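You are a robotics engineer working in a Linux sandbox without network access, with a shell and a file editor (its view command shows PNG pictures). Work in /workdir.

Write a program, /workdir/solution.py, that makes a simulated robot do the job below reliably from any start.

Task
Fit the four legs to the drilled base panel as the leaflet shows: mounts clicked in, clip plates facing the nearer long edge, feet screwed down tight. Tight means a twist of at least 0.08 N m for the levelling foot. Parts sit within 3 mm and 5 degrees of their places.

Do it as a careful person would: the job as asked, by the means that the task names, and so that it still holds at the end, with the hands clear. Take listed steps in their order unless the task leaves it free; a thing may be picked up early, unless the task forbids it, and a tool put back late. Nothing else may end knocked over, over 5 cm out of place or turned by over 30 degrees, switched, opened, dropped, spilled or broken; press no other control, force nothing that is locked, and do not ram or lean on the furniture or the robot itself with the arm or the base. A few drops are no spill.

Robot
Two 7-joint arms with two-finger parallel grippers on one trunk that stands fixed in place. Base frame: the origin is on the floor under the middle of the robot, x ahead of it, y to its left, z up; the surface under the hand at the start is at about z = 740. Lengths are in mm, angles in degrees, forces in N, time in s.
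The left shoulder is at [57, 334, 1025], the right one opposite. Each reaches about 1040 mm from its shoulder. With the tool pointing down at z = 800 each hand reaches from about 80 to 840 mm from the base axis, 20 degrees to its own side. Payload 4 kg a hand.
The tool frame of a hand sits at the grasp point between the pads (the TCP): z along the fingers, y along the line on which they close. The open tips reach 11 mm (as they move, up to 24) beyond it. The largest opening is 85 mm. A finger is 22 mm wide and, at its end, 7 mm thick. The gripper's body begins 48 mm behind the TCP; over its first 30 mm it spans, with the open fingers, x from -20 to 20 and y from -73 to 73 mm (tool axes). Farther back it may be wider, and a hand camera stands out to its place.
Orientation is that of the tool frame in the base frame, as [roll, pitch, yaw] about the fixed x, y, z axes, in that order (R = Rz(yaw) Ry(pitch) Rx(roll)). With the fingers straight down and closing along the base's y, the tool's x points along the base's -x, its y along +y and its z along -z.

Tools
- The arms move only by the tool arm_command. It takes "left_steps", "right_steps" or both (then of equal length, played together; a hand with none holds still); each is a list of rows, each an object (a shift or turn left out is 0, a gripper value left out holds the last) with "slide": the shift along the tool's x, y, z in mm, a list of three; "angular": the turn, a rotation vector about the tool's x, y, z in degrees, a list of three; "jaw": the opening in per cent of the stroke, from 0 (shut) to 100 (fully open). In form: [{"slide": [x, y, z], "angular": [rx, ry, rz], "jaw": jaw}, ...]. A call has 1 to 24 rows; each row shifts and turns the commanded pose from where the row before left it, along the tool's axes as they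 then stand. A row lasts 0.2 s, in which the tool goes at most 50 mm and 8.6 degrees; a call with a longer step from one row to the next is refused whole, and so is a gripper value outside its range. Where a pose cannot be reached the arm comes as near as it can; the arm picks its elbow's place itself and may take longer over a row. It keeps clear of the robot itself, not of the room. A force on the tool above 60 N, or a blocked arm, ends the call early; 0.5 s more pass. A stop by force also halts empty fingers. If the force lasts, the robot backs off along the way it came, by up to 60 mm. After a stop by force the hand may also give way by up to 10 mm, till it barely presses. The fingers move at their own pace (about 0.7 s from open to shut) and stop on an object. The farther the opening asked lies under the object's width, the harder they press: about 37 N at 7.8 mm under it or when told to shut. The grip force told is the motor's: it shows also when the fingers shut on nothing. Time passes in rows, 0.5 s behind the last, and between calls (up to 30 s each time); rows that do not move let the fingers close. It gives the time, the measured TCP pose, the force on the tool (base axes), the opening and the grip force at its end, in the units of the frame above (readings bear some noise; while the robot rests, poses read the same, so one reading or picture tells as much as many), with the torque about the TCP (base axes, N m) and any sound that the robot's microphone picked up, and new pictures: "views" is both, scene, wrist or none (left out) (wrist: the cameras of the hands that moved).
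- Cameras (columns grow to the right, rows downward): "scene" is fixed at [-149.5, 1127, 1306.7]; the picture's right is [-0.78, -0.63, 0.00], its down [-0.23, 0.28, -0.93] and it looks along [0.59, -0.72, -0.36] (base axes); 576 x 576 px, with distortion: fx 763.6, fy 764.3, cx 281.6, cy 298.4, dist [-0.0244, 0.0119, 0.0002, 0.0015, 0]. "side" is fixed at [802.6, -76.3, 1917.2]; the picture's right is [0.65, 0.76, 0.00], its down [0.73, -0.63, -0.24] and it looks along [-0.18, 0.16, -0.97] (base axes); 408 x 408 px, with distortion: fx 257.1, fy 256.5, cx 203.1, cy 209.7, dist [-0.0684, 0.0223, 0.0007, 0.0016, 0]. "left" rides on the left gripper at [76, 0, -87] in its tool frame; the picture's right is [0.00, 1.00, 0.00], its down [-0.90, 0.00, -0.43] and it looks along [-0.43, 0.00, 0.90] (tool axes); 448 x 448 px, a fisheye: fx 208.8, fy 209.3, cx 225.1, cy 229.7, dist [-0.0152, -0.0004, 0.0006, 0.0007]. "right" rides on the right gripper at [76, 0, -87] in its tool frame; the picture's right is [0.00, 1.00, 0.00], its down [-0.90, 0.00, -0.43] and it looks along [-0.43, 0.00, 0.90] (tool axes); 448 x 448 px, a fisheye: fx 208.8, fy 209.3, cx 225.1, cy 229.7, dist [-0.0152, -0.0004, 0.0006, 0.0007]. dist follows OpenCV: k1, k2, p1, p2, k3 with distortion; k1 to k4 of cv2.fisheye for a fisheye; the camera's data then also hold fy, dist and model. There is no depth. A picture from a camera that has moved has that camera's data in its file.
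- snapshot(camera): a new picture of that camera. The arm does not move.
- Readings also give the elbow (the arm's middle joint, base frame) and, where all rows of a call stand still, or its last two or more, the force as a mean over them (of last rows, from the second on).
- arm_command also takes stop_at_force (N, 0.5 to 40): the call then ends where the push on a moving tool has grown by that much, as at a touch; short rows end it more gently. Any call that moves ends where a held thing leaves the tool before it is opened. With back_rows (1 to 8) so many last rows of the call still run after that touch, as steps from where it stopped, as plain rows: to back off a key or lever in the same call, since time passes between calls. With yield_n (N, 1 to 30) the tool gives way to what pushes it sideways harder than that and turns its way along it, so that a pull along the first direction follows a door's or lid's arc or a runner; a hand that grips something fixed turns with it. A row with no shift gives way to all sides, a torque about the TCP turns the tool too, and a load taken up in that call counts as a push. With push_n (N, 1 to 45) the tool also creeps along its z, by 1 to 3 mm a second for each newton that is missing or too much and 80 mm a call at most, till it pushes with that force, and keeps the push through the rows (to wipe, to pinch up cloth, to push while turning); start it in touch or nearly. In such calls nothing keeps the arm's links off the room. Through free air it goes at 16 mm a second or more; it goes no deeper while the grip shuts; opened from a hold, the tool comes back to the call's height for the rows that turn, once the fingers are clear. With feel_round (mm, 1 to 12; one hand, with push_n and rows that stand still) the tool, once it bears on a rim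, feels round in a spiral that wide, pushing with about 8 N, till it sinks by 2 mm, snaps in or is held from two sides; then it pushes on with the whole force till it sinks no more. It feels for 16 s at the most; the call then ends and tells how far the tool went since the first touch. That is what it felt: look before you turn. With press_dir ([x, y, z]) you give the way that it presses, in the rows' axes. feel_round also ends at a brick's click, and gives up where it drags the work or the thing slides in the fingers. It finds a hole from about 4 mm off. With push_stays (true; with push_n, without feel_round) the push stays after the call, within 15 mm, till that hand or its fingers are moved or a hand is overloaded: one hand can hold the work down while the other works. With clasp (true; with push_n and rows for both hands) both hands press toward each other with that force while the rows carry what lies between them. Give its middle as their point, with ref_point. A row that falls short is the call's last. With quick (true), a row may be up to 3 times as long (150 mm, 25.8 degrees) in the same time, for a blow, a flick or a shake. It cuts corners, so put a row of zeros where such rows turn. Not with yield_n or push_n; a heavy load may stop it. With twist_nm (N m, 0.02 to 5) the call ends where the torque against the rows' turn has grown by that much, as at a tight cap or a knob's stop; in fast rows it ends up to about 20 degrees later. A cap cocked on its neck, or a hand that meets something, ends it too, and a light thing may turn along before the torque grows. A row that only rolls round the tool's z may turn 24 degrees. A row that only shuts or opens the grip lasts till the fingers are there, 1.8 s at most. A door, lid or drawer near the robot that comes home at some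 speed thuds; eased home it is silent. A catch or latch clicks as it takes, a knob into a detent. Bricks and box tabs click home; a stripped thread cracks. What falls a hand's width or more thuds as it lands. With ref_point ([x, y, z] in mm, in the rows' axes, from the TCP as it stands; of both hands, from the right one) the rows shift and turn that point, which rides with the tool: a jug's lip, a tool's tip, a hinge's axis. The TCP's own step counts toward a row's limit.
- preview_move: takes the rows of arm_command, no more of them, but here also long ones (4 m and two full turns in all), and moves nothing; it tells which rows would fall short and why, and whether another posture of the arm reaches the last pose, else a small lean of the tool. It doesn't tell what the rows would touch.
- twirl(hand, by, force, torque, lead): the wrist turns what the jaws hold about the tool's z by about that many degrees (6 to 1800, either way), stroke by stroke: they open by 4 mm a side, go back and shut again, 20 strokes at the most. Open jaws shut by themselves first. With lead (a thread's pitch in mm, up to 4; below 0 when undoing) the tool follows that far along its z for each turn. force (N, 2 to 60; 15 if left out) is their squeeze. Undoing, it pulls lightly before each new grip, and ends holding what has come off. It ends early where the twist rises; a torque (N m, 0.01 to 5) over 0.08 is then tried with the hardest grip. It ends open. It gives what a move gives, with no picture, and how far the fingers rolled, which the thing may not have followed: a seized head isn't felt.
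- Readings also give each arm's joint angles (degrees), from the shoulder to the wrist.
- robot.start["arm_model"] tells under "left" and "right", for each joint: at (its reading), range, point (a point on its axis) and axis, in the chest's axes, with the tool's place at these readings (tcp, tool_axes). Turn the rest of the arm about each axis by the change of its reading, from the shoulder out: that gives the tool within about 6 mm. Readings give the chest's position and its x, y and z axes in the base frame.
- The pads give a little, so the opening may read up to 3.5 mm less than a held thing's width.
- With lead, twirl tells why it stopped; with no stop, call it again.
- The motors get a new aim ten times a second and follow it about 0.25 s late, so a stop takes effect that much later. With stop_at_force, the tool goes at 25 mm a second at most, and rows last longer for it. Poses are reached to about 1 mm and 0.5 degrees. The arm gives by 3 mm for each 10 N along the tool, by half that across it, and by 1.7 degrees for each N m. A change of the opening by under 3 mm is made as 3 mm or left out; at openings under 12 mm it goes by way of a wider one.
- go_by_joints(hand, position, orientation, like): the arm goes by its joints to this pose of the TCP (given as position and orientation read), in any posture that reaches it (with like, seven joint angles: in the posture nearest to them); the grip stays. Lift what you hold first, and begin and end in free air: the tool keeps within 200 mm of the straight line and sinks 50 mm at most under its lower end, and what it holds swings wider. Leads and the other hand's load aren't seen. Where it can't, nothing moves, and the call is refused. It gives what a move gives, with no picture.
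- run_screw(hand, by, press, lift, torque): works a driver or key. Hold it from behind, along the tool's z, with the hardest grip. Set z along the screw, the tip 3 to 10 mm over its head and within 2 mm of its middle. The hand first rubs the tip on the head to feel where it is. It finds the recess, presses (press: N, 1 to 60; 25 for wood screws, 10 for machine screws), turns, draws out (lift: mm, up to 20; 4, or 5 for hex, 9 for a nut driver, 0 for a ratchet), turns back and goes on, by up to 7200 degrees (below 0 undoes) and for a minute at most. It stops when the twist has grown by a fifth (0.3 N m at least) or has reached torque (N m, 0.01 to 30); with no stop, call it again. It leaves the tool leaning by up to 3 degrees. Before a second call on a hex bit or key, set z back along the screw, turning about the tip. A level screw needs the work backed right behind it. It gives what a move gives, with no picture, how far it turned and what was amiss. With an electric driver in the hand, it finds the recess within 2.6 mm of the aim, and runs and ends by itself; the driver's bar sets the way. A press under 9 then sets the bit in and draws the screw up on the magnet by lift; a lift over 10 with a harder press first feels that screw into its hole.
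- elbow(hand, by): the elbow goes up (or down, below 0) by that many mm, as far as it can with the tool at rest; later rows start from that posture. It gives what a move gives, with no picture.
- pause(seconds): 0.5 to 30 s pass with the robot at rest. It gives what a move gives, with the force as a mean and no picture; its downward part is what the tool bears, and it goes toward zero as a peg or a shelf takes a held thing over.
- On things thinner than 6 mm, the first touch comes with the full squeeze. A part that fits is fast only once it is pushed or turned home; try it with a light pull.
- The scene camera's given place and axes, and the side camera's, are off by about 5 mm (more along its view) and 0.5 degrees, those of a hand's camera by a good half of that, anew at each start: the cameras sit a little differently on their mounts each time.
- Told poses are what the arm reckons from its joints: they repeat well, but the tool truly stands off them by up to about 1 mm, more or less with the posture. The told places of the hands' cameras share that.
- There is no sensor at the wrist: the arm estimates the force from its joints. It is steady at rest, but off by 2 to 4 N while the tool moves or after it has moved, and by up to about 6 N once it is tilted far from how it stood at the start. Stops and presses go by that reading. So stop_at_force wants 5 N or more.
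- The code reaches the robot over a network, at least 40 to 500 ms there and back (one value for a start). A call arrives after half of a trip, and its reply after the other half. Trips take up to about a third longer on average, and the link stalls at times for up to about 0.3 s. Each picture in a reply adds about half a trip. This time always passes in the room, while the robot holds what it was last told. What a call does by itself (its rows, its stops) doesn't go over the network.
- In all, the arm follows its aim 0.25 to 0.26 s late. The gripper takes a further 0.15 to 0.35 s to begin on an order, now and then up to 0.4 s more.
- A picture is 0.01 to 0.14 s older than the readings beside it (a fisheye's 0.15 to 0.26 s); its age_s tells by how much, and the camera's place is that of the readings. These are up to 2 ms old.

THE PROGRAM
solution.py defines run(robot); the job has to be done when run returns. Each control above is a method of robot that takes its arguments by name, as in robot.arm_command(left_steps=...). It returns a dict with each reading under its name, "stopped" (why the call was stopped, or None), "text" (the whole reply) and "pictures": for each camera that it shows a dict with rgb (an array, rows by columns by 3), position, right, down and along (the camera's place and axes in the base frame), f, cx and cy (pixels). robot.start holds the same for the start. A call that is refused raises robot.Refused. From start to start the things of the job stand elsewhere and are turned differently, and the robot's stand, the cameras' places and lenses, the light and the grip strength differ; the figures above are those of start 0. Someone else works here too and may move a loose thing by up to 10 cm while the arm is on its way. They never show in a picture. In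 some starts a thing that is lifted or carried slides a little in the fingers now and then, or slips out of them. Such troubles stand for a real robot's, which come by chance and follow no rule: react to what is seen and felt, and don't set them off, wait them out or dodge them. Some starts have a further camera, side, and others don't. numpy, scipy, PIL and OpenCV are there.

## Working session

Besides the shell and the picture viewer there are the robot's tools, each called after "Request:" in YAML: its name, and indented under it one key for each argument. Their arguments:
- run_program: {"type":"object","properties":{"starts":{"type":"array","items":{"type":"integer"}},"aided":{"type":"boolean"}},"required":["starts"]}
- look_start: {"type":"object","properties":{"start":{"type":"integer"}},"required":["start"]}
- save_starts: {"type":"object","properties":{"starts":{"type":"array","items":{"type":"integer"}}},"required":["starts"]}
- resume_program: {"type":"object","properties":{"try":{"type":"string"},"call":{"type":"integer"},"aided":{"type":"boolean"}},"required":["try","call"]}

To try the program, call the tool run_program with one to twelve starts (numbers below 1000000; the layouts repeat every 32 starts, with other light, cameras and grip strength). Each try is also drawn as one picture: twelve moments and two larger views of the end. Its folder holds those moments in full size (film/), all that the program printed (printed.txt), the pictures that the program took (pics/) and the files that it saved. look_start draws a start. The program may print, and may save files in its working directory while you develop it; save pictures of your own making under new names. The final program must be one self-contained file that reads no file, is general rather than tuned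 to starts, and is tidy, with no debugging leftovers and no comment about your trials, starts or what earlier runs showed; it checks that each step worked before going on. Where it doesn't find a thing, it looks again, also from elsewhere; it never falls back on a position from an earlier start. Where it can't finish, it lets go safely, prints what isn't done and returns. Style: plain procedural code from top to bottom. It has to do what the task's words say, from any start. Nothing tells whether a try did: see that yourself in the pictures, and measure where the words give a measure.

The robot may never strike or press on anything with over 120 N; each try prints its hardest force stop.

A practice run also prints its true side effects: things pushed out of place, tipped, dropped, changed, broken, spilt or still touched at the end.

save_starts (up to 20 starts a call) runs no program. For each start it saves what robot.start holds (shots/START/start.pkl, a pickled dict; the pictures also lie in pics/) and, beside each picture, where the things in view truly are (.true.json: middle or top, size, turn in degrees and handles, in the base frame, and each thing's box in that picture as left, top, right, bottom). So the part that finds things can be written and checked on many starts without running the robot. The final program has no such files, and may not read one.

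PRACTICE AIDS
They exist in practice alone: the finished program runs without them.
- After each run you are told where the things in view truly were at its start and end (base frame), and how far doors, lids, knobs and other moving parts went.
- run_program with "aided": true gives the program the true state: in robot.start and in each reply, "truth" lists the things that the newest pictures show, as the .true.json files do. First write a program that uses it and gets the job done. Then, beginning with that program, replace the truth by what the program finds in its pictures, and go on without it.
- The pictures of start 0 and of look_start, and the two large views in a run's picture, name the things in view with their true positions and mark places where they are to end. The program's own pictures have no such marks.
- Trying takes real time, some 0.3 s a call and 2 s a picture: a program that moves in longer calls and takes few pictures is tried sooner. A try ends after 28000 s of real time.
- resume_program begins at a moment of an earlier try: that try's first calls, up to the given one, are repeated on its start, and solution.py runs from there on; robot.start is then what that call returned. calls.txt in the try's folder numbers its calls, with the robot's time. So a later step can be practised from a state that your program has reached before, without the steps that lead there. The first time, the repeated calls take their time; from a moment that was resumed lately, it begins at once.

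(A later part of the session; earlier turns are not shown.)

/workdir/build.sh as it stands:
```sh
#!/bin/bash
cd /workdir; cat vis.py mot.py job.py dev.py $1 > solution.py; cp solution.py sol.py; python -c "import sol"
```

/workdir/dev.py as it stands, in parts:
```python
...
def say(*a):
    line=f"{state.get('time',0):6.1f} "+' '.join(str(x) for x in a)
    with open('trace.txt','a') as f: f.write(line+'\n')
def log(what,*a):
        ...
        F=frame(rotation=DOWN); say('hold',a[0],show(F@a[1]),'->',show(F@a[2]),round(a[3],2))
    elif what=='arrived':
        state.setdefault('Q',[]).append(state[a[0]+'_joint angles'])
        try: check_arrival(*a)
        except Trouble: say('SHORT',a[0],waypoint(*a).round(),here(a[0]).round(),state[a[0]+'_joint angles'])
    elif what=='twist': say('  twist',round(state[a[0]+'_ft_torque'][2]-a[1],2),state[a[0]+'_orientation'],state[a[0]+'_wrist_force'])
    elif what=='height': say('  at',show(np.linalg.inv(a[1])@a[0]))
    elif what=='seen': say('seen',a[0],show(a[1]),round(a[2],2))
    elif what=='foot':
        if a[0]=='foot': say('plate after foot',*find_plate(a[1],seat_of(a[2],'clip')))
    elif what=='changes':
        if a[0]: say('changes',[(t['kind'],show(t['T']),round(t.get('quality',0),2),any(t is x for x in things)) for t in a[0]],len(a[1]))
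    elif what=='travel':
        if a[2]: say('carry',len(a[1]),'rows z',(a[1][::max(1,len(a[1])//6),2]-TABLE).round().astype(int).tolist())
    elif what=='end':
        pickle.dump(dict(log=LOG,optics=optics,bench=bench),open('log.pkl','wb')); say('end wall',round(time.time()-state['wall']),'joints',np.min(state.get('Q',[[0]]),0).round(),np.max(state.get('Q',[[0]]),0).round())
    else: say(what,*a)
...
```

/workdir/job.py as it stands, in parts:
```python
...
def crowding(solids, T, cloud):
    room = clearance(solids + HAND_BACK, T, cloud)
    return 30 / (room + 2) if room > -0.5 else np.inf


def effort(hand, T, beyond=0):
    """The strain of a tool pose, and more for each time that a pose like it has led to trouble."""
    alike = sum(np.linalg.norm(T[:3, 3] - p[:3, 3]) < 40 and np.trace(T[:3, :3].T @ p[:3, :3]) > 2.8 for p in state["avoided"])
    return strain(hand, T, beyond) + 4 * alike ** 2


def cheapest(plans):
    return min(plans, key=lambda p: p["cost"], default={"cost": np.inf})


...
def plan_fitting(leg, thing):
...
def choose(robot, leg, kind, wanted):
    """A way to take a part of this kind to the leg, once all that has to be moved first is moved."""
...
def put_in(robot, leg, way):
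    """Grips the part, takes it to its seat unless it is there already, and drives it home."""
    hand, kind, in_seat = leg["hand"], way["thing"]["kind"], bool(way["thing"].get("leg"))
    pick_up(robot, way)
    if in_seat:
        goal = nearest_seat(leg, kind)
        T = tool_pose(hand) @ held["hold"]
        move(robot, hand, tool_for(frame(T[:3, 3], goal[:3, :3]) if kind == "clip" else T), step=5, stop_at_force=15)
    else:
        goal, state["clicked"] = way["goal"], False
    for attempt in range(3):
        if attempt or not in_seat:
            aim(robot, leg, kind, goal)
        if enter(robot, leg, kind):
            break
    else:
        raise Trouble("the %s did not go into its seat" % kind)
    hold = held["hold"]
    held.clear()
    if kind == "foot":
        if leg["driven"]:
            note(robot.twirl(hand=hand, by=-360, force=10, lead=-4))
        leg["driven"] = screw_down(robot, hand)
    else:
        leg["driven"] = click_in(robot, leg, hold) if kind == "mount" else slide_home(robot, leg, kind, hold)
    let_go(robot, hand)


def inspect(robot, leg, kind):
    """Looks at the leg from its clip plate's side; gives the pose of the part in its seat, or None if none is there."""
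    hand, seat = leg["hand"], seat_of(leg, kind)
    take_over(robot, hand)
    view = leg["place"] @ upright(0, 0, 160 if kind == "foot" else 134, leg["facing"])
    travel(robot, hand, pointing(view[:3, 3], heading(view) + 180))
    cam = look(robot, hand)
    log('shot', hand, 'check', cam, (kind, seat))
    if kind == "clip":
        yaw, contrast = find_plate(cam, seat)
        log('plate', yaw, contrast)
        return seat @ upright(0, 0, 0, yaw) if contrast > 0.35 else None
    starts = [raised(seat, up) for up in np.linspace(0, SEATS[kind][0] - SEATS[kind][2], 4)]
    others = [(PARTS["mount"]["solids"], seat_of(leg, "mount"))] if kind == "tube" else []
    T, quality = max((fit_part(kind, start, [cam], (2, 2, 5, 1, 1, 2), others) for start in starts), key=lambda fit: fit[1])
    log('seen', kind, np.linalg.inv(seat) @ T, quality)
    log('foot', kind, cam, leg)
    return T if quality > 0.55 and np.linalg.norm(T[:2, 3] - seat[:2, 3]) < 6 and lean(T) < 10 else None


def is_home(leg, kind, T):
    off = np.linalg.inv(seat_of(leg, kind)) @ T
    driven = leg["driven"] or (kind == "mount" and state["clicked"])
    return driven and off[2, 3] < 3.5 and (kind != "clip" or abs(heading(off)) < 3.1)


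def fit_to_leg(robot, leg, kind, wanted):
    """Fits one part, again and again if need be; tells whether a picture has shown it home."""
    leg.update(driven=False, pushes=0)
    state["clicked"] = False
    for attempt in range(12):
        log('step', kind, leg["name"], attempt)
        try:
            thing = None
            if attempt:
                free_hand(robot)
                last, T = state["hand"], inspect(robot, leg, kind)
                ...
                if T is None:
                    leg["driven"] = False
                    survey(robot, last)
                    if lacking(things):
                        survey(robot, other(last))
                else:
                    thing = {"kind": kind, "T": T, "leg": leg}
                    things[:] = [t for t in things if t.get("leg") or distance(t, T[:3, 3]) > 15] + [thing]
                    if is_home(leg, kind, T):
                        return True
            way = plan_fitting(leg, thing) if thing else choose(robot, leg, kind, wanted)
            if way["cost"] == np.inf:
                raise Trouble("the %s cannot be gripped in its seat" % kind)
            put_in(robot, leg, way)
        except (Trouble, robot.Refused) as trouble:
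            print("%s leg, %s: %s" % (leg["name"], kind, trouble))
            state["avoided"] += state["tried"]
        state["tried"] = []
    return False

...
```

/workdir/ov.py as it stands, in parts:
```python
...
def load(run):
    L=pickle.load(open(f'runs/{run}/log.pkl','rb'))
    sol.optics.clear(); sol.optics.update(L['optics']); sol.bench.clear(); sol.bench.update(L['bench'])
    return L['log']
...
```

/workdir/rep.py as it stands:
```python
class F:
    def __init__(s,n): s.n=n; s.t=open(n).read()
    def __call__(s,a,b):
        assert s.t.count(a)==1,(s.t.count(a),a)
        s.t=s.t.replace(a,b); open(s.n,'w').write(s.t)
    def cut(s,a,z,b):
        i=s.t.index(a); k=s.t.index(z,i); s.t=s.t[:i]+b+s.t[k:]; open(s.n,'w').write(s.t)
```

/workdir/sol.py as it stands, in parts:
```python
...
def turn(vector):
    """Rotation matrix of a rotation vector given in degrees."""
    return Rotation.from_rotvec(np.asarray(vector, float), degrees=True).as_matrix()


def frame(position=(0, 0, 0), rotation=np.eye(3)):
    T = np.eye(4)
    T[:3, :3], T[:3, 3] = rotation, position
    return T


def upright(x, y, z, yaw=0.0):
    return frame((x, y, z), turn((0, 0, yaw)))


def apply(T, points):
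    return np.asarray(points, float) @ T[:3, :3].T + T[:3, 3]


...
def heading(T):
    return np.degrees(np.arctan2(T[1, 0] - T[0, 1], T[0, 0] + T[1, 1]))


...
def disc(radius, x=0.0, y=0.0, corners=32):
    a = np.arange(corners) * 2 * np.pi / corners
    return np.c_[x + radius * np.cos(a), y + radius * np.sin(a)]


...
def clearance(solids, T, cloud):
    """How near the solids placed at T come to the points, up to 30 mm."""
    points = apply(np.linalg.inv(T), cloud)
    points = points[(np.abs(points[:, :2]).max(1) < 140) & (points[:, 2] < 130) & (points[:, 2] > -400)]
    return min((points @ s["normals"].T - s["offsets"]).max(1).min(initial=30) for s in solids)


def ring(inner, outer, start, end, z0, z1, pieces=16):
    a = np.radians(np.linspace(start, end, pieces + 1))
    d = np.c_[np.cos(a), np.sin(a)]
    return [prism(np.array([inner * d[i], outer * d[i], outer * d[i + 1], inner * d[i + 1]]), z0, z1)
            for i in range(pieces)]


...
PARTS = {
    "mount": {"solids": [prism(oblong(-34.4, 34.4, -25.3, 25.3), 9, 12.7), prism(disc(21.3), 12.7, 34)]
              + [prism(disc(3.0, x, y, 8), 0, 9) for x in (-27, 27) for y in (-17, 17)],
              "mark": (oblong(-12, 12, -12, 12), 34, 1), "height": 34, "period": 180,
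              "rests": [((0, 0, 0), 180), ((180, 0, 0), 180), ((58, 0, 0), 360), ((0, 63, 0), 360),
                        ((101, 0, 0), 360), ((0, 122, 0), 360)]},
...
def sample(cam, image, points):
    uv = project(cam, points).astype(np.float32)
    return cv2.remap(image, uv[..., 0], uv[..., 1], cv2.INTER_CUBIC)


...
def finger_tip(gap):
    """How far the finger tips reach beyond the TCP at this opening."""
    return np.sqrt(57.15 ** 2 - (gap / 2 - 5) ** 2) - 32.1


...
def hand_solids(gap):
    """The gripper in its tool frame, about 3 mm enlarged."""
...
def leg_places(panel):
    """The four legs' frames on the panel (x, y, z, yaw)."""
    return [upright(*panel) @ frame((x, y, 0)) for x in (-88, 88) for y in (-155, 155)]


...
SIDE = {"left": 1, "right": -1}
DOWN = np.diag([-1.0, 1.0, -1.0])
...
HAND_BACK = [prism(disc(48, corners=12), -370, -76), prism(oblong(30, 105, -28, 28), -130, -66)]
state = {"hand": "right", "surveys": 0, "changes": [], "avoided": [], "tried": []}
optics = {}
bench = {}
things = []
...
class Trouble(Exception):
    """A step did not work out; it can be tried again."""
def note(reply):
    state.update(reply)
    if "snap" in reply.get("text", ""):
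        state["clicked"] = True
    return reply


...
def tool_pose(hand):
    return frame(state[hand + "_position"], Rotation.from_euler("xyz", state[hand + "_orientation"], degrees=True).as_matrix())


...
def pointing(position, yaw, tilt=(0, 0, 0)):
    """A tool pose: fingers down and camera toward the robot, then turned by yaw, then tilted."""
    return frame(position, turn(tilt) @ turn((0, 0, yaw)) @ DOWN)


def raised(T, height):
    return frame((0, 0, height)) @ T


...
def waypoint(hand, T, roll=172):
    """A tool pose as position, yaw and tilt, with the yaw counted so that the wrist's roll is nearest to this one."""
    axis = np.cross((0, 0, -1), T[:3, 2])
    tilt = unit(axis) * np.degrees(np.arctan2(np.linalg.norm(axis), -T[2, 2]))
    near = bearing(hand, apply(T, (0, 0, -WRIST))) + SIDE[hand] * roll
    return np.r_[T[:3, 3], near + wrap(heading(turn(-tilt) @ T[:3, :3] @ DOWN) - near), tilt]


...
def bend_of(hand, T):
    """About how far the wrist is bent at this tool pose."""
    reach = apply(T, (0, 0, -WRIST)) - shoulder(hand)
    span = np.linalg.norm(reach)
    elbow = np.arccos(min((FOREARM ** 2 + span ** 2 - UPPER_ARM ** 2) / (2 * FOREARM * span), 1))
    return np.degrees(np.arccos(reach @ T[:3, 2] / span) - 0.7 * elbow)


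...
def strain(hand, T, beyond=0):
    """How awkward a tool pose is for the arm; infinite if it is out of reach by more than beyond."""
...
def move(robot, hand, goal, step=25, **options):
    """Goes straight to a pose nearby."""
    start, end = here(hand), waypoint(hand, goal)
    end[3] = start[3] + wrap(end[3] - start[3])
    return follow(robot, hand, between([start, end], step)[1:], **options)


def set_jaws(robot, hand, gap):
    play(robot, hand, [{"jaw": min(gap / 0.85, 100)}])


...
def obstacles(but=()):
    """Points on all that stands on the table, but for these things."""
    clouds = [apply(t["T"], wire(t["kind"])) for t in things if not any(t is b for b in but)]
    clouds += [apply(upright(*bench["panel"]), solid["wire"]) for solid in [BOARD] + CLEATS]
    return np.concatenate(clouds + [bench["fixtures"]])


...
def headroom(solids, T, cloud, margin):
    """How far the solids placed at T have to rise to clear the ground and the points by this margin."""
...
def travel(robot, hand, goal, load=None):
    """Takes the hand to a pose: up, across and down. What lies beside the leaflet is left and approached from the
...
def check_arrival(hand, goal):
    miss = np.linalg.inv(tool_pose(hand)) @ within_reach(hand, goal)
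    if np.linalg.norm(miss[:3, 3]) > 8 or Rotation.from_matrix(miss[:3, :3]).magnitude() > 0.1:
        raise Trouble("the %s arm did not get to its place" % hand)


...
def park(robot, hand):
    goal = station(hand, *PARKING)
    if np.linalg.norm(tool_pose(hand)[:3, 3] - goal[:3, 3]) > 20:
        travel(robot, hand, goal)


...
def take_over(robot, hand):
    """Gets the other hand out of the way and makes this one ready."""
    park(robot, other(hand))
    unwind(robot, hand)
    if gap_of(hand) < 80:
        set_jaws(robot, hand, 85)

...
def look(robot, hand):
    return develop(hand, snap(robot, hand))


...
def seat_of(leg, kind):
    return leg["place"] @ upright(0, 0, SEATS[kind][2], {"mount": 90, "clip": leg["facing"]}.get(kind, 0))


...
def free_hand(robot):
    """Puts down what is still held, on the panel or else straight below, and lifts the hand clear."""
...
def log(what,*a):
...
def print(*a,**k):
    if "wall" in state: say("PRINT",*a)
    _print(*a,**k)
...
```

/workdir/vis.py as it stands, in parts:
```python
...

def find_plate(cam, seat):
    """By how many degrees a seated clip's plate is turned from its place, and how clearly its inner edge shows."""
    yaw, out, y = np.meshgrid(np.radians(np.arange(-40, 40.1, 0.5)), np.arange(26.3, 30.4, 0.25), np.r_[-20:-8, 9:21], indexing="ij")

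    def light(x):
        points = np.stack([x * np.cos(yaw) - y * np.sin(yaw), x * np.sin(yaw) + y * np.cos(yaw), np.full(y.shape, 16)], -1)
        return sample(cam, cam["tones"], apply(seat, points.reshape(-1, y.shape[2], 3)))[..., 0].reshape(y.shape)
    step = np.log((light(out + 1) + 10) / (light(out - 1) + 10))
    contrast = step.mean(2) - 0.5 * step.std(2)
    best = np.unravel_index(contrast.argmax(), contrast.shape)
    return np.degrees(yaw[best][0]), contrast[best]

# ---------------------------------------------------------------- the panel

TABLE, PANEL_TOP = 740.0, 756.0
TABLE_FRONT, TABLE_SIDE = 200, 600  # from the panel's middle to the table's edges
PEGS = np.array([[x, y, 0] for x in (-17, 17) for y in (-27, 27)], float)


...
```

View /workdir/v/a.png

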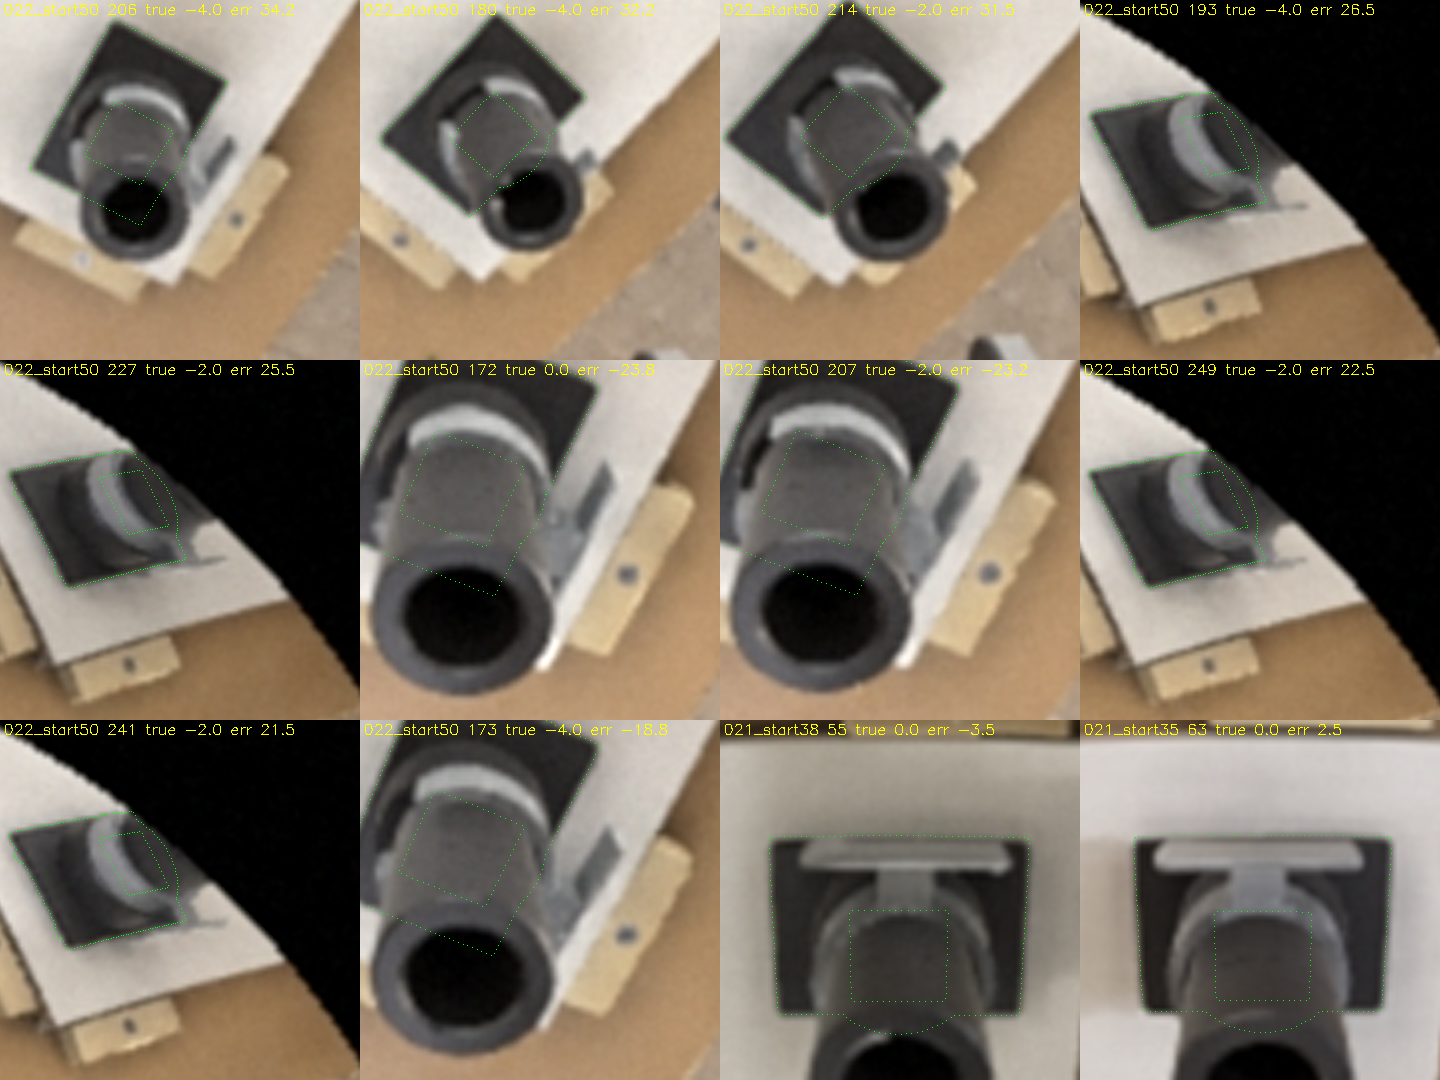

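```bash
cd /workdir; python - <<'E'
import pickle
D=pickle.load(open('plates.pkl','rb'))
D=[d for d in D if not(d['run']=='022_start50' and d['k']>=160)]
pickle.dump(D,open('plates.pkl','wb'))
E
OMP_NUM_THREADS=1 python t74.py
```

```text
0 (1, 0, 0) 0.0 [0.75 1.75 3.  ] [2.75 3.   3.   4.   4.   4.   4.25 4.75] contrast [0.52 0.53 0.53 0.53] none [0.07 0.07 0.09]
0 (1, 1, 0) 0.0 [0.75 1.5  2.  ] [1.75 2.   2.   2.   2.   2.25 2.25 2.25] contrast [0.38 0.38 0.41 0.53] none [0.02 0.03 0.03]
0 (1, 1, 1) 0.25 [1.   1.55 2.02] [2.   2.   2.25 2.25 2.25 2.25 2.25 2.25] contrast [0.32 0.33 0.35 0.44] none [0.04 0.05 0.06]
0 (1, 2, 2) 0.25 [1.   1.75 2.25] [2.   2.25 2.25 2.25 2.25 2.5  2.5  2.75] contrast [0.29 0.31 0.32 0.41] none [0.04 0.06 0.07]
0 (1, 3, 3) 0.25 [1.   1.75 2.25] [2.25 2.25 2.25 2.25 2.25 2.5  2.5  2.75] contrast [0.29 0.31 0.31 0.39] none [0.05 0.06 0.07]
0 (1, 0, 3) 0.25 [1.41 2.   3.  ] [2.75 3.   3.   3.   3.5  3.75 5.25 5.75] contrast [0.26 0.27 0.28 0.3 ] none [0.1  0.12 0.14]
0 (1, 3, 0) 0.25 [1.  1.5 2. ] [1.75 2.   2.   2.25 2.25 2.5  2.5  2.75] contrast [0.32 0.35 0.41 0.55] none [0.01 0.01 0.01]
1 (1, 0, 0) 0.0 [0.75 1.75 3.75] [3.   3.75 3.75 3.75 4.   4.   4.5  4.75] contrast [0.4  0.53 0.53 0.53] none [0.06 0.11 0.12]
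1 (1, 1, 0) -0.25 [1.   1.5  1.75] [1.75 1.75 1.75 2.   2.   2.   2.25 2.5 ] contrast [0.44 0.47 0.5  0.51] none [0.03 0.04 0.05]
1 (1, 1, 1) -0.25 [1.  1.5 2. ] [2.   2.   2.   2.   2.   2.25 2.25 3.  ] contrast [0.36 0.41 0.41 0.47] none [0.04 0.06 0.08]
1 (1, 2, 2) -0.25 [1.  1.5 2. ] [2.   2.   2.   2.   2.25 2.5  2.5  3.5 ] contrast [0.32 0.39 0.41 0.44] none [0.05 0.07 0.08]
1 (1, 3, 3) -0.25 [1.  1.5 2. ] [2.   2.   2.   2.25 2.25 2.5  2.5  3.75] contrast [0.3  0.38 0.41 0.43] none [0.06 0.08 0.08]
1 (1, 0, 3) 0.0 [1.   2.   3.53] [ 3.25  3.5   4.    4.5   4.75  4.75  6.25 31.  ] contrast [0.23 0.3  0.3  0.3 ] none [0.11 0.14 0.15]
1 (1, 3, 0) -0.25 [1.  1.5 2. ] [2.   2.   2.   2.   2.25 2.25 2.5  3.  ] contrast [0.41 0.46 0.5  0.5 ] none [0.01 0.01 0.02]
```

View /workdir/v/a.png

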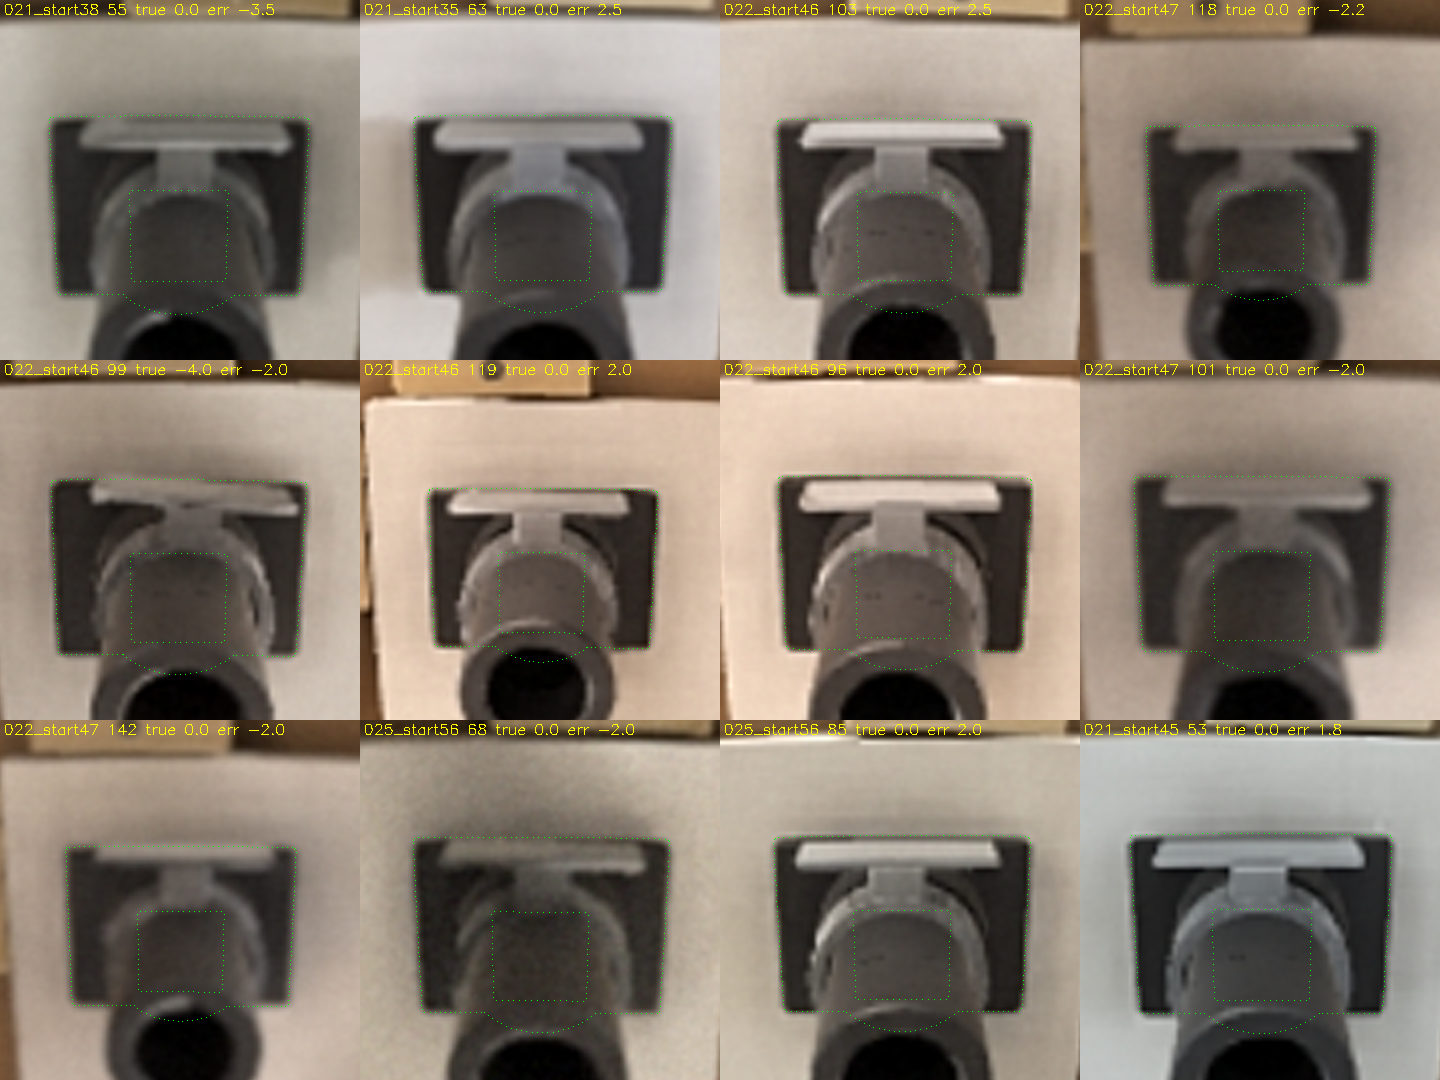

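```bash
cd /workdir; cat > t75.py <<'E'
import pickle,sys,time
from ov import *
D=pickle.load(open('plates.pkl','rb'))
yaws=np.arange(-30,30.1,0.5); R=np.array([turn((0,0,y)) for y in yaws])
def ringpts(a0,a1): return [((21.3*np.cos(a),21.3*np.sin(a),16),(np.cos(a),np.sin(a),0)) for a in np.radians(np.linspace(a0,a1,6))]
G={'slope':[((28.3,y,16),(-1,0,0)) for y in range(9,21)],
   'ends':[(p,(0,1,0)) for p in [(29,22.7,16),(29.6,22.7,16),(30.3,22.7,16),(30.9,22.7,16),(30.9,22.7,14)]],
   'ring':ringpts(45,70),'ring2':ringpts(60,90)}
SW=np.arange(-1.5,1.6,0.5); DY=np.arange(-1.5,1.6,0.25)
def scores(d,half=1.0):
    seat=seat_of(d['leg'],'clip'); cam=d['cam']; out={}
    for n,g in G.items():
        pts,nrm=(np.array([np.multiply(e[k],(1,s,1)) for s in(-1,1) for e in g]) for k in (0,1))
        light=lambda p: sample(cam,cam['tones'],apply(seat,(np.einsum('aij,nj->ani',R,p)+DY[:,None,None,None]*(0,1,0)).reshape(-1,len(p),3)))[...,0].reshape(len(DY),len(R),-1)
        c=np.array([np.log((light(pts+(sw-half)*nrm)+10)/(light(pts+(sw+half)*nrm)+10)) for sw in SW])
        out[n]=(c.mean(3)-0.5*c.std(3)*(n=='slope')).max(0)
    return out
S=[scores(d) for d in D]
ok=[i for i,d in enumerate(D) if d['true'] is not None]; tr=np.array([D[i]['true'] for i in ok])
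for w in ((1,1,0,0),(1,1,1,0),(1,1,0,1),(1,1,2,0),(1,1,0,2),(1,1,1,1),(2,1,1,1),(1,0.5,0.5,0.5)):
  for pr in (0.01,0.03,0.1,10):
    tot=[sum(a*s[n] for a,n in zip(w,G))-pr*DY[:,None]**2 for s in S]
    e=np.array([yaws[tot[i].max(0).argmax()] for i in ok])-tr
    print(w,pr,e.std().round(2),np.percentile(np.abs(e),[68,90,97]),np.sort(np.abs(e))[-6:])
E
OMP_NUM_THREADS=1 python t75.py
```

```text
(1, 1, 0, 0) 0.01 0.82 [0.5 1.  2. ] [2.  2.5 2.5 3.  3.5 3.5]
(1, 1, 0, 0) 0.03 0.78 [0.5  1.   1.53] [2.  2.5 2.5 2.5 3.  3.5]
(1, 1, 0, 0) 0.1 0.77 [0.5  1.   1.53] [2.  2.  2.  2.5 2.5 2.5]
(1, 1, 0, 0) 10 0.92 [1.  1.5 2. ] [2.  2.  2.  2.  2.5 4. ]
(1, 1, 1, 0) 0.01 0.67 [0.5  1.   1.53] [2.  2.  2.  2.  2.5 3.5]
(1, 1, 1, 0) 0.03 0.69 [0.5  1.   1.53] [2.  2.  2.  2.  2.5 3. ]
(1, 1, 1, 0) 0.1 0.67 [0.5 1.  1.5] [1.5 2.  2.  2.  2.  3. ]
(1, 1, 1, 0) 10 0.95 [1.  1.5 2. ] [2.  2.  2.  2.  2.5 4. ]
(1, 1, 0, 1) 0.01 0.67 [0.5 1.  1.5] [1.5 2.  2.  2.5 2.5 3.5]
(1, 1, 0, 1) 0.03 0.64 [0.5  1.   1.53] [2.  2.  2.  2.  2.5 3. ]
(1, 1, 0, 1) 0.1 0.64 [0.5 1.  1.5] [1.5 2.  2.  2.  2.  3. ]
(1, 1, 0, 1) 10 0.94 [1.  1.5 2. ] [2.  2.  2.  2.5 2.5 4. ]
(1, 1, 2, 0) 0.01 0.63 [0.5 1.  1.5] [1.5 1.5 2.  2.  2.  3.5]
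(1, 1, 2, 0) 0.03 0.63 [0.5 1.  1.5] [1.5 2.  2.  2.  2.  3. ]
(1, 1, 2, 0) 0.1 0.64 [0.5 1.  1.5] [1.5 1.5 2.  2.  2.  2.5]
(1, 1, 2, 0) 10 0.99 [1.  1.5 2. ] [2.  2.  2.  2.5 2.5 4. ]
(1, 1, 0, 2) 0.01 0.6 [0.5 1.  1.5] [1.5 1.5 1.5 2.  2.5 3. ]
(1, 1, 0, 2) 0.03 0.6 [0.5 1.  1.5] [1.5 1.5 1.5 2.  2.5 3. ]
(1, 1, 0, 2) 0.1 0.61 [0.5 1.  1.5] [1.5 1.5 1.5 2.  2.  3. ]
(1, 1, 0, 2) 10 0.96 [1.  1.5 2. ] [2.  2.  2.  2.5 2.5 4. ]
(1, 1, 1, 1) 0.01 0.59 [0.5 1.  1.5] [1.5 1.5 1.5 2.  2.  3. ]
(1, 1, 1, 1) 0.03 0.61 [0.5 1.  1.5] [1.5 1.5 1.5 2.  2.  3. ]
(1, 1, 1, 1) 0.1 0.63 [0.5 1.  1.5] [1.5 1.5 2.  2.  2.  3. ]
(1, 1, 1, 1) 10 0.98 [1.  1.5 2. ] [2.  2.  2.  2.5 2.5 4. ]
(2, 1, 1, 1) 0.01 0.67 [0.5 1.  1.5] [1.5 2.  2.5 3.  3.5 3.5]
(2, 1, 1, 1) 0.03 0.63 [0.5 1.  1.5] [1.5 2.  2.  2.5 3.  3. ]
(2, 1, 1, 1) 0.1 0.67 [0.5  1.   1.53] [2.  2.  2.  2.5 3.  3.5]
(2, 1, 1, 1) 10 0.9 [1.  1.5 2. ] [2.  2.  2.  2.  2.5 4. ]
(1, 0.5, 0.5, 0.5) 0.01 0.66 [0.5 1.  1.5] [1.5 2.  2.5 3.  3.  3.5]
(1, 0.5, 0.5, 0.5) 0.03 0.65 [0.5  1.   1.53] [2.  2.  2.  2.5 3.  3. ]
(1, 0.5, 0.5, 0.5) 0.1 0.69 [0.5  1.   1.53] [2.  2.  2.  2.  2.5 4. ]
(1, 0.5, 0.5, 0.5) 10 0.9 [1.  1.5 2. ] [2.  2.  2.  2.  2.5 4. ]
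```

```bash
cd /workdir; cat > t76.py <<'E'
import pickle,sys,time
from ov import *
D=pickle.load(open('plates.pkl','rb'))
def find_plate2(cam, seat, pen, wr, ends):
    sides = disc(1, corners=72)[9:18]
    edges = [([(28.3, y, 16) for y in range(9, 21)], (-1, 0, 0), 1), (ends, (0, 1, 0), 1),
             (np.c_[21.3 * sides, np.full(9, 16)], np.c_[sides, np.zeros(9)], wr)]
    yaws = np.arange(-40, 40.1, 0.5)
    poses = np.array([seat @ upright(0, aside, 0, yaw) for yaw in yaws for aside in np.arange(-1.5, 1.6, 0.25)])
    contrast = 0
    for points, outward, weight in edges:
        layers = np.array([[(points + out * np.array(outward)) * (1, side, 1) for side in (-1, 1)] for out in np.arange(-2.5, 2.6, 0.5)])
        spots = layers.reshape(-1, 3) @ poses[:, :3, :3].transpose(0, 2, 1) + poses[:, None, :3, 3]
        light = np.log(np.maximum(sample(cam, cam["tones"], spots)[..., 0],0) + 10).reshape(len(poses), len(layers), -1)
        step=light[:, :-4] - light[:, 4:]
        contrast += weight * (step.mean(2)-pen*step.std(2)).max(1)
    return yaws[contrast.argmax() // 13], contrast.max() / (2+wr)
ok=[i for i,d in enumerate(D) if d['true'] is not None]; tr=np.array([D[i]['true'] for i in ok])
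E1=[(30.9,22.7,z) for z in (14,16)]+[(x,22.7,16) for x in (29,29.6,30.3)]
E2=[(x,22.7,16) for x in (29,30,31)]
E3=[(x,22.7,16) for x in (29,30,31,32)]
for pen,wr,ends in ((0,2,E1),(0,1,E2),(0,2,E2),(0,2,E3),(0.5,2,E2)):
    t=time.time(); r=np.array([find_plate2(d['cam'],seat_of(d['leg'],'clip'),pen,wr,ends) for d in D]); e=r[ok,0]-tr
    print(pen,wr,len(ends),e.std().round(2),np.percentile(np.abs(e),[68,90,97]),np.sort(np.abs(e))[-6:],np.sort(r[ok,1])[:3],np.sort(np.delete(r[:,1],ok))[-3:],round((time.time()-t)/len(D),2))
E
OMP_NUM_THREADS=1 python t76.py
```

```text
0 2 5 0.62 [0.5 1.  1.5] [1.5 2.  2.  2.  2.  3. ] [0.3  0.38 0.43] [0.21 0.21 0.21] 0.11
0 1 3 0.68 [0.5  1.   1.53] [2.  2.  2.  2.5 2.5 3.5] [0.32 0.41 0.46] [0.17 0.17 0.17] 0.13
0 2 3 0.62 [0.5 1.  1.5] [1.5 1.5 1.5 2.  2.  3.5] [0.3  0.37 0.43] [0.21 0.21 0.21] 0.13
0 2 4 0.61 [0.5 1.  1.5] [1.5 1.5 2.  2.  2.5 3. ] [0.31 0.38 0.43] [0.2  0.21 0.21] 0.14
0.5 2 3 0.59 [0.5 1.  1. ] [1.  1.5 2.  2.  2.5 3.5] [0.25 0.29 0.34] [0.11 0.11 0.12] 0.13
```

```bash
cd /workdir; python - <<'E'
from rep import F
v=F('vis.py')
v.cut('def find_plate(','# ---------------------------------------------------------------- the panel','''def find_plate(cam, seat):
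    """By how many degrees a seated clip is turned from its place, and how clearly it shows. It is lighter than the
    mount under it, at the plate's inner edge, at the plate's ends and at the ring's sides."""
    sides = np.c_[disc(1, corners=72)[9:18], np.zeros(9)]
    edges = [([(28.3, y, 16) for y in range(9, 21)], (-1, 0, 0), 0.25), ([(x, 22.7, 16) for x in (29, 30, 31)], (0, 1, 0), 0.25),
             (21.3 * sides + (0, 0, 16), sides, 0.5)]
    places = list(product(np.arange(-1.5, 1.6, 0.25), np.arange(-40, 40.1, 0.5)))
    poses = np.array([seat @ upright(0, aside, 0, yaw) for aside, yaw in places])
    contrast = 0
    for points, outward, weight in edges:
        layers = np.array([[(points + out * np.array(outward)) * (1, side, 1) for side in (-1, 1)] for out in np.arange(-2.5, 2.6, 0.5)])
        spots = layers.reshape(-1, 3) @ poses[:, :3, :3].transpose(0, 2, 1) + poses[:, None, :3, 3]
        light = np.log(np.abs(sample(cam, cam["tones"], spots)[..., 0]) + 10).reshape(len(poses), len(layers), -1)
        step = light[:, :-4] - light[:, 4:]
        contrast += weight * np.max(step.mean(2) - 0.5 * step.std(2), axis=1)
    return places[contrast.argmax()][1], contrast.max()

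''')
j=F('job.py')
j('if contrast > 0.35 else None','if contrast > 0.18 else None')
E
./build.sh; cat > t77.py <<'E'
import pickle
from ov import *
D=pickle.load(open('plates.pkl','rb'))
for d in D:
    y,c=find_plate(d['cam'],seat_of(d['leg'],'clip'))
    if d['true'] is not None and (abs(d['true'])>=3 or abs(y-d['true'])>1.4 or abs(y)>2.6 or c<0.36): print(d['run'],d['k'],d['kind'],d['true'],y,round(float(c),2))
E
OMP_NUM_THREADS=1 python t77.py
```

```text
021_start36 73 foot 3.0 2.5 0.41
021_start38 73 foot 3.0 2.0 0.49
021_start38 78 foot -3.0 -3.0 0.42
021_start39 60 clip -7.0 -7.0 0.4
021_start41 50 clip -6.0 -6.0 0.59
022_start46 92 clip 7.0 6.5 0.56
022_start46 99 clip -4.0 -4.5 0.55
022_start47 68 clip 0.0 0.0 0.29
022_start47 69 clip 5.0 5.0 0.39
022_start47 70 clip -3.0 -3.5 0.41
022_start47 142 foot 0.0 -1.5 0.25
022_start52 155 foot -1.0 -3.0 0.5
025_start51 74 clip 0.0 -2.0 0.5
025_start51 75 clip 3.0 3.0 0.49
025_start51 83 foot 3.0 3.5 0.54
025_start51 91 foot 3.0 3.0 0.51
025_start51 100 foot 4.0 3.0 0.49
025_start51 108 foot 6.0 6.0 0.47
025_start56 68 clip 0.0 -2.5 0.42
025_start56 90 foot 0.0 -3.5 0.34
025_start57 99 clip 4.0 4.5 0.54
025_start82 112 clip 8.0 7.5 0.69
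```

```bash
cd /workdir; python - <<'E'
from rep import F
j=F('job.py')
j('''def inspect(robot, leg, kind):
    """Looks at the leg from its clip plate's side; gives the pose of the part in its seat, or None if none is there."""
''','''def slanted_grips(seat):
    """Ways to reach in under a leg's foot and take the clip by its ring."""
    cloud, fingers = obstacles(), hand_solids(58)
    for hand, side, azimuth, pitch in product(SIDE, (0, 180), range(-40, 41, 10), (48, 54, 60)):
        slant = turn((0, 0, side + azimuth)) @ turn((0, pitch, 0)) @ DOWN
        tool = seat @ frame((0, 0, 16), slant) @ frame((0, 0, 7 - finger_tip(42.5)))
        outside = tool @ frame((0, 0, -55))
        cost = effort(hand, tool) + strain(hand, outside)
        if cost < np.inf and headroom(fingers + HAND_BACK, outside, cloud, 3) < 0:
            yield {"hand": hand, "tool": tool, "outside": outside, "cost": cost + 3 * crowding(fingers, tool, cloud)}


def turn_clip_back(robot, leg):
    """Sets a clip straight that has crept round while the foot was screwed in."""
    seat = seat_of(leg, "clip")
    way = cheapest(slanted_grips(seat))
    log('slant', way)
    if way["cost"] == np.inf:
        raise Trouble("the clip cannot be reached under the foot")
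    hand, state["tried"] = way["hand"], [way["tool"]]
    take_over(robot, hand)
    set_jaws(robot, hand, 58)
    travel(robot, hand, way["outside"])
    check_arrival(hand, way["outside"])
    move(robot, hand, way["tool"], step=10, stop_at_force=12)
    if np.linalg.norm(tool_pose(hand)[:3, 3] - way["tool"][:3, 3]) < 3:
        set_jaws(robot, hand, 37)
        move(robot, hand, seat @ upright(0, 0, 0, -leg["askew"]) @ np.linalg.inv(seat) @ tool_pose(hand), stop_at_force=20)
        set_jaws(robot, hand, 58)
    move(robot, hand, way["outside"], step=12)


def inspect(robot, leg, kind):
    """Looks at the leg from its clip plate's side; gives the pose of the part in its seat, or None if none is there.
    Notes by how much the leg's clip is askew."""
''')
j('''    travel(robot, hand, pointing(view[:3, 3], heading(view) + 180))
    cam = look(robot, hand)
    log('shot', hand, 'check', cam, (kind, seat))
    if kind == "clip":
        yaw, contrast = find_plate(cam, seat)
        log('plate', yaw, contrast)
        return seat @ upright(0, 0, 0, yaw) if contrast > 0.18 else None
''','''    view = pointing(view[:3, 3], heading(view) + 180)
    travel(robot, hand, view)
    check_arrival(hand, view)
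    cam = look(robot, hand)
    log('shot', hand, 'check', cam, (kind, seat))
    if kind in ("clip", "foot"):
        leg["askew"], contrast = find_plate(cam, seat_of(leg, "clip"))
        log('plate', kind, leg["askew"], contrast)
    if kind == "clip":
        return seat @ upright(0, 0, 0, leg["askew"]) if contrast > 0.18 else None
''')
j("    log('foot', kind, cam, leg)\n","")
j.cut('def is_home(','def fit_to_leg','''def is_down(leg, kind, T):
    driven = leg["driven"] or (kind == "mount" and state["clicked"])
    return driven and T[2, 3] - seat_of(leg, kind)[2, 3] < 3.5


''')
j('leg.update(driven=False, pushes=0)','leg.update(driven=False, pushes=0, askew=0)')
j('''                    if is_home(leg, kind, T):
                        return True
            way = plan_fitting(leg, thing) if thing else choose(robot, leg, kind, wanted)
            if way["cost"] == np.inf:
                raise Trouble("the %s cannot be gripped in its seat" % kind)
            put_in(robot, leg, way)
''','''                    if is_down(leg, kind, T) and abs(leg["askew"]) < 3.1:
                        return True
            if thing and kind == "foot" and is_down(leg, kind, T):
                turn_clip_back(robot, leg)
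            else:
                put_in(robot, leg, plan_fitting(leg, thing) if thing else choose(robot, leg, kind, wanted))
''')
j('''    hand, kind, in_seat = leg["hand"], way["thing"]["kind"], bool(way["thing"].get("leg"))
''','''    if way["cost"] == np.inf:
        raise Trouble("it cannot be gripped in its seat")
    hand, kind, in_seat = leg["hand"], way["thing"]["kind"], bool(way["thing"].get("leg"))
''')
d=F('dev.py')
d.cut("    elif what=='foot':","    elif what=='changes'","""    elif what=='slant':
        p=a[0]; say('slant',round(p['cost'],1),*((p['hand'],waypoint(p['hand'],p['tool']).round()) if 'tool' in p else ()))
""")
E
./build.sh; cat t62.py | head -40
```

```text
from ov import *
from multiprocessing import Pool
import time
L=load('021_start17'); sol.log=lambda *a:None
sol.state.update({'chest position':[0,0,1025],'chest axes':np.eye(3)})
def desc(p):
    if p['cost']==np.inf: return 'inf'
    h=p['hand']; a=waypoint(h,p['thing']['T']@p['grip']); b=waypoint(h,p['goal']@p['grip'])
    return f"c{p['cost']:.0f}{h[0]} {np.linalg.norm(a[4:]):.0f}>{np.linalg.norm(b[4:]):.0f} L{lean(p['goal']):.0f} f{hang(p['goal']@p['grip'],p['width']):.0f}"
def legs(upto):
    out=[]
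    for i,p in enumerate(leg_places(sol.bench['panel'])):
        leg={'place':p,'facing':180 if i<2 else 0}
        for k in list(PARTS.keys() and ['mount','tube','clip','foot'])[:upto]: out.append({'kind':k,'T':seat_of(leg,k),'leg':leg})
    return out
def one(a):
    k,rest,upto,d=a
    sol.things[:]=legs(upto); place=free_place('right'); R=turn(rest); z=R[:,2]
    th={'kind':k,'T':resting(k,turn((0,0,d-np.degrees(np.arctan2(z[1],z[0]))))@R,place)}; sol.things.append(th)
    return desc(cheapest(plan_staging(h,th) for h in SIDE))
if __name__=='__main__':
    with Pool(2) as p:
        for k,rest,upto in eval(sys.argv[1]):
            t0=time.time(); R=p.map(one,[(k,rest,upto,d) for d in range(0,360,30)])
            print(k,rest,' | '.join(R),f'{(time.time()-t0)/6:.0f}s')
```

```bash
cd /workdir; python - <<'E'
from rep import F
j=F('job.py')
j('''    if kind in ("clip", "foot"):
        leg["askew"], contrast = find_plate(cam, seat_of(leg, "clip"))
        log('plate', kind, leg["askew"], contrast)
    if kind == "clip":
        return seat @ upright(0, 0, 0, leg["askew"]) if contrast > 0.18 else None
''','''    if kind in ("clip", "foot"):
        yaw, contrast = find_plate(cam, seat_of(leg, "clip"))
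        log('plate', kind, yaw, contrast)
        leg["askew"] = yaw * (contrast > 0.18)
        if kind == "clip":
            return seat @ upright(0, 0, 0, yaw) if contrast > 0.18 else None
''')
j('abs(leg["askew"]) < 3.1:','abs(leg["askew"]) < (3.1 if attempt < 8 else 5):')
E
./build.sh; cat > t78.py <<'E'
from ov import *
import time
sol.log=lambda *a:None
sol.state.update({'chest position':[0,0,1025],'chest axes':np.eye(3)})
for r in ('025_start51','021_start37','021_start38','021_start40','025_start53','021_start45'):
    L=load(r); last={}
    for e in L:
        if e['tag']=='check' and e['info'][0]=='foot': last[tuple((e['info'][1][:2,3]/30).round())]=e
    o=[]
    for e in last.values():
        seat=e['info'][1]; far=seat[0,3]>bench['panel'][0]
        leg=dict(place=raised(seat,-74),facing=0 if far else 180)
        sol.things[:]=e['things']+[dict(kind='foot',T=seat)]
        t=time.time(); W=list(slanted_grips(seat_of(leg,'clip'))); p=cheapest(W)
        o.append(f"{seat[:2,3].round()} n{sum(w['cost']<np.inf for w in W)} c{p['cost']:.0f}"+(f" {p['hand'][0]} {waypoint(p['hand'],p['tool'])[3:].round()} room{clearance(hand_solids(58)+HAND_BACK,p['tool'],obstacles()):.1f} bend{bend_of(p['hand'],p['tool']):.0f}" if 'tool' in p else ''))
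    print(r,f'{time.time()-t:.1f}s'); print('  '+'\n  '.join(o))
E
OMP_NUM_THREADS=1 python t78.py
```

```text
025_start51 0.2s
  [568. 230.] n6 c33 r [-180.   -0.  -54.   -0.] room2.4 bend41
  [744. 230.] n23 c30 l [210.  27. -47.   0.] room3.8 bend22
  [568. -80.] n10 c35 l [180.  -0. -54.  -0.] room2.5 bend21
  [744. -80.] n22 c27 l [200.  18. -51.   0.] room3.9 bend50
021_start37 0.2s
  [568. 130.] n7 c30 r [-180.    0.  -54.    0.] room3.2 bend28
  [743. 130.] n21 c28 l [210.  27. -47.   0.] room3.6 bend35
  [ 568. -181.] n7 c32 l [180.   0. -54.   0.] room2.5 bend35
  [ 744. -180.] n18 c30 r [-210.  -27.  -47.   -0.] room3.1 bend29
021_start38 0.2s
  [517. 179.] n6 c29 r [-180.   -0.  -54.   -0.] room3.3 bend36
  [692. 180.] n20 c31 l [210.  27. -47.   0.] room2.9 bend27
  [ 517. -131.] n8 c35 l [180.  -0. -54.  -0.] room1.9 bend29
  [ 693. -132.] n22 c28 l [200.  18. -51.   0.] room3.7 bend57
021_start40 0.2s
  [518. 231.] n6 c34 r [-180.   -0.  -54.   -0.] room2.2 bend43
  [694. 230.] n18 c34 l [210.  27. -47.   0.] room2.9 bend20
  [517. -81.] n10 c35 l [180.   0. -54.   0.] room2.4 bend23
  [694. -80.] n24 c27 l [200.  19. -51.   0.] room3.9 bend49
025_start53 0.2s
  [517. 180.] n6 c33 r [-180.    0.  -54.    0.] room2.3 bend36
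  [692. 180.] n20 c29 l [210.  27. -47.   0.] room3.8 bend27
  [ 517. -130.] n6 c31 l [180.   0. -54.   0.] room3.0 bend29
  [ 694. -130.] n22 c28 l [200.  18. -51.   0.] room3.9 bend56
021_start45 0.2s
  [517. 279.] n5 c30 r [-180.    0.  -54.    0.] room3.0 bend50
  [693. 280.] n17 c31 r [-160.   19.  -51.    0.] room3.9 bend22
  [518. -30.] n12 c38 l [180.  -0. -54.  -0.] room2.6 bend15
  [694. -29.] n24 c27 r [-200.  -19.  -51.   -0.] room3.9 bend33
```

```bash
cd /workdir; cat x_unw.py; tail -12 runs/025_start51/calls.txt | cut -c1-150; tail -12 runs/021_start45/calls.txt | cut -c1-150
```

```text
def _run(robot):
    note(robot.start); log('start',robot)
    L=pickle.load(open('/workdir/runs/022_start50/log.pkl','rb')); optics.update(L['optics']); bench.update(L['bench'])
    print(state['left_joint angles'],state['left_position'])
    let_go(robot,'left'); print(state['left_joint angles'],state['left_position'])
    take_over(robot,'left'); print(state['left_joint angles'],state['left_position'],state['stopped'],state['text'][:200])
    for p in NEAR_VIEWS+FAR_VIEWS:
        travel(robot,'left',station('left',*p)); print(state['left_joint angles'],state['left_position'])
531 1516.4 s arm_command
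532 1517.7 s arm_command
533 1519.1 s arm_command
534 1520.4 s arm_command
535 1521.6 s arm_command
536 1522.9 s arm_command
537 1524.3 s arm_command
538 1525.0 s arm_command
539 1528.8 s arm_command
540 1528.9 s snapshot
541 1529.8 s arm_command
542 1533.4 s arm_command
396 1343.4 s arm_command
397 1345.0 s arm_command
398 1346.6 s arm_command
399 1348.2 s arm_command
400 1349.6 s arm_command
401 1351.4 s arm_command
402 1352.8 s arm_command
403 1353.8 s arm_command
404 1357.3 s arm_command
405 1357.6 s snapshot
406 1358.8 s arm_command
407 1362.8 s arm_command
```

```bash
cd /workdir; cat > x_sl.py <<'E'

def _run(robot):
    note(robot.start); log('start',robot); globals()['CAP']=9999
    L=pickle.load(open('/workdir/runs/RUN/log.pkl','rb')); optics.update(L['optics']); bench.update(L['bench'])
    legs={}
    for name, index in (("far right", 2), ("far left", 3), ("near right", 0), ("near left", 1)):
        hand = name.split()[1]
        legs[name] = leg = {"name": name, "hand": hand, "facing": 180 if index < 2 else 0, "place": leg_places(optics[hand]["panel"])[index]}
        things.extend({'kind':k,'T':seat_of(leg,k),'leg':leg} for k in PARTS)
    def true(leg): return [t['yaw'] for t in state['truth'] if t['name'][:9] in('kickboard','leg tube','levelling') and np.linalg.norm(np.array(t['centre'][:2])-leg['place'][:2,3])<12]
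    for leg in legs.values():
        for extra in (0,0) if leg['name'][0]=='f' else (7,0):
            try:
                inspect(robot,leg,'foot'); print(leg['name'],leg['askew'],true(leg))
                leg['askew']+=extra
                turn_clip_back(robot,leg)
            except (Trouble,robot.Refused) as t: print(t); state["avoided"] += state["tried"]
            free_hand(robot)
        inspect(robot,leg,'foot'); print(leg['name'],leg['askew'],true(leg))
    for hand in SIDE: park(robot,hand)
    log('end')
E
sed 's/RUN/025_start51/' x_sl.py > x_tmp.py; ./build.sh x_tmp.py
```

```text
(no output)
```

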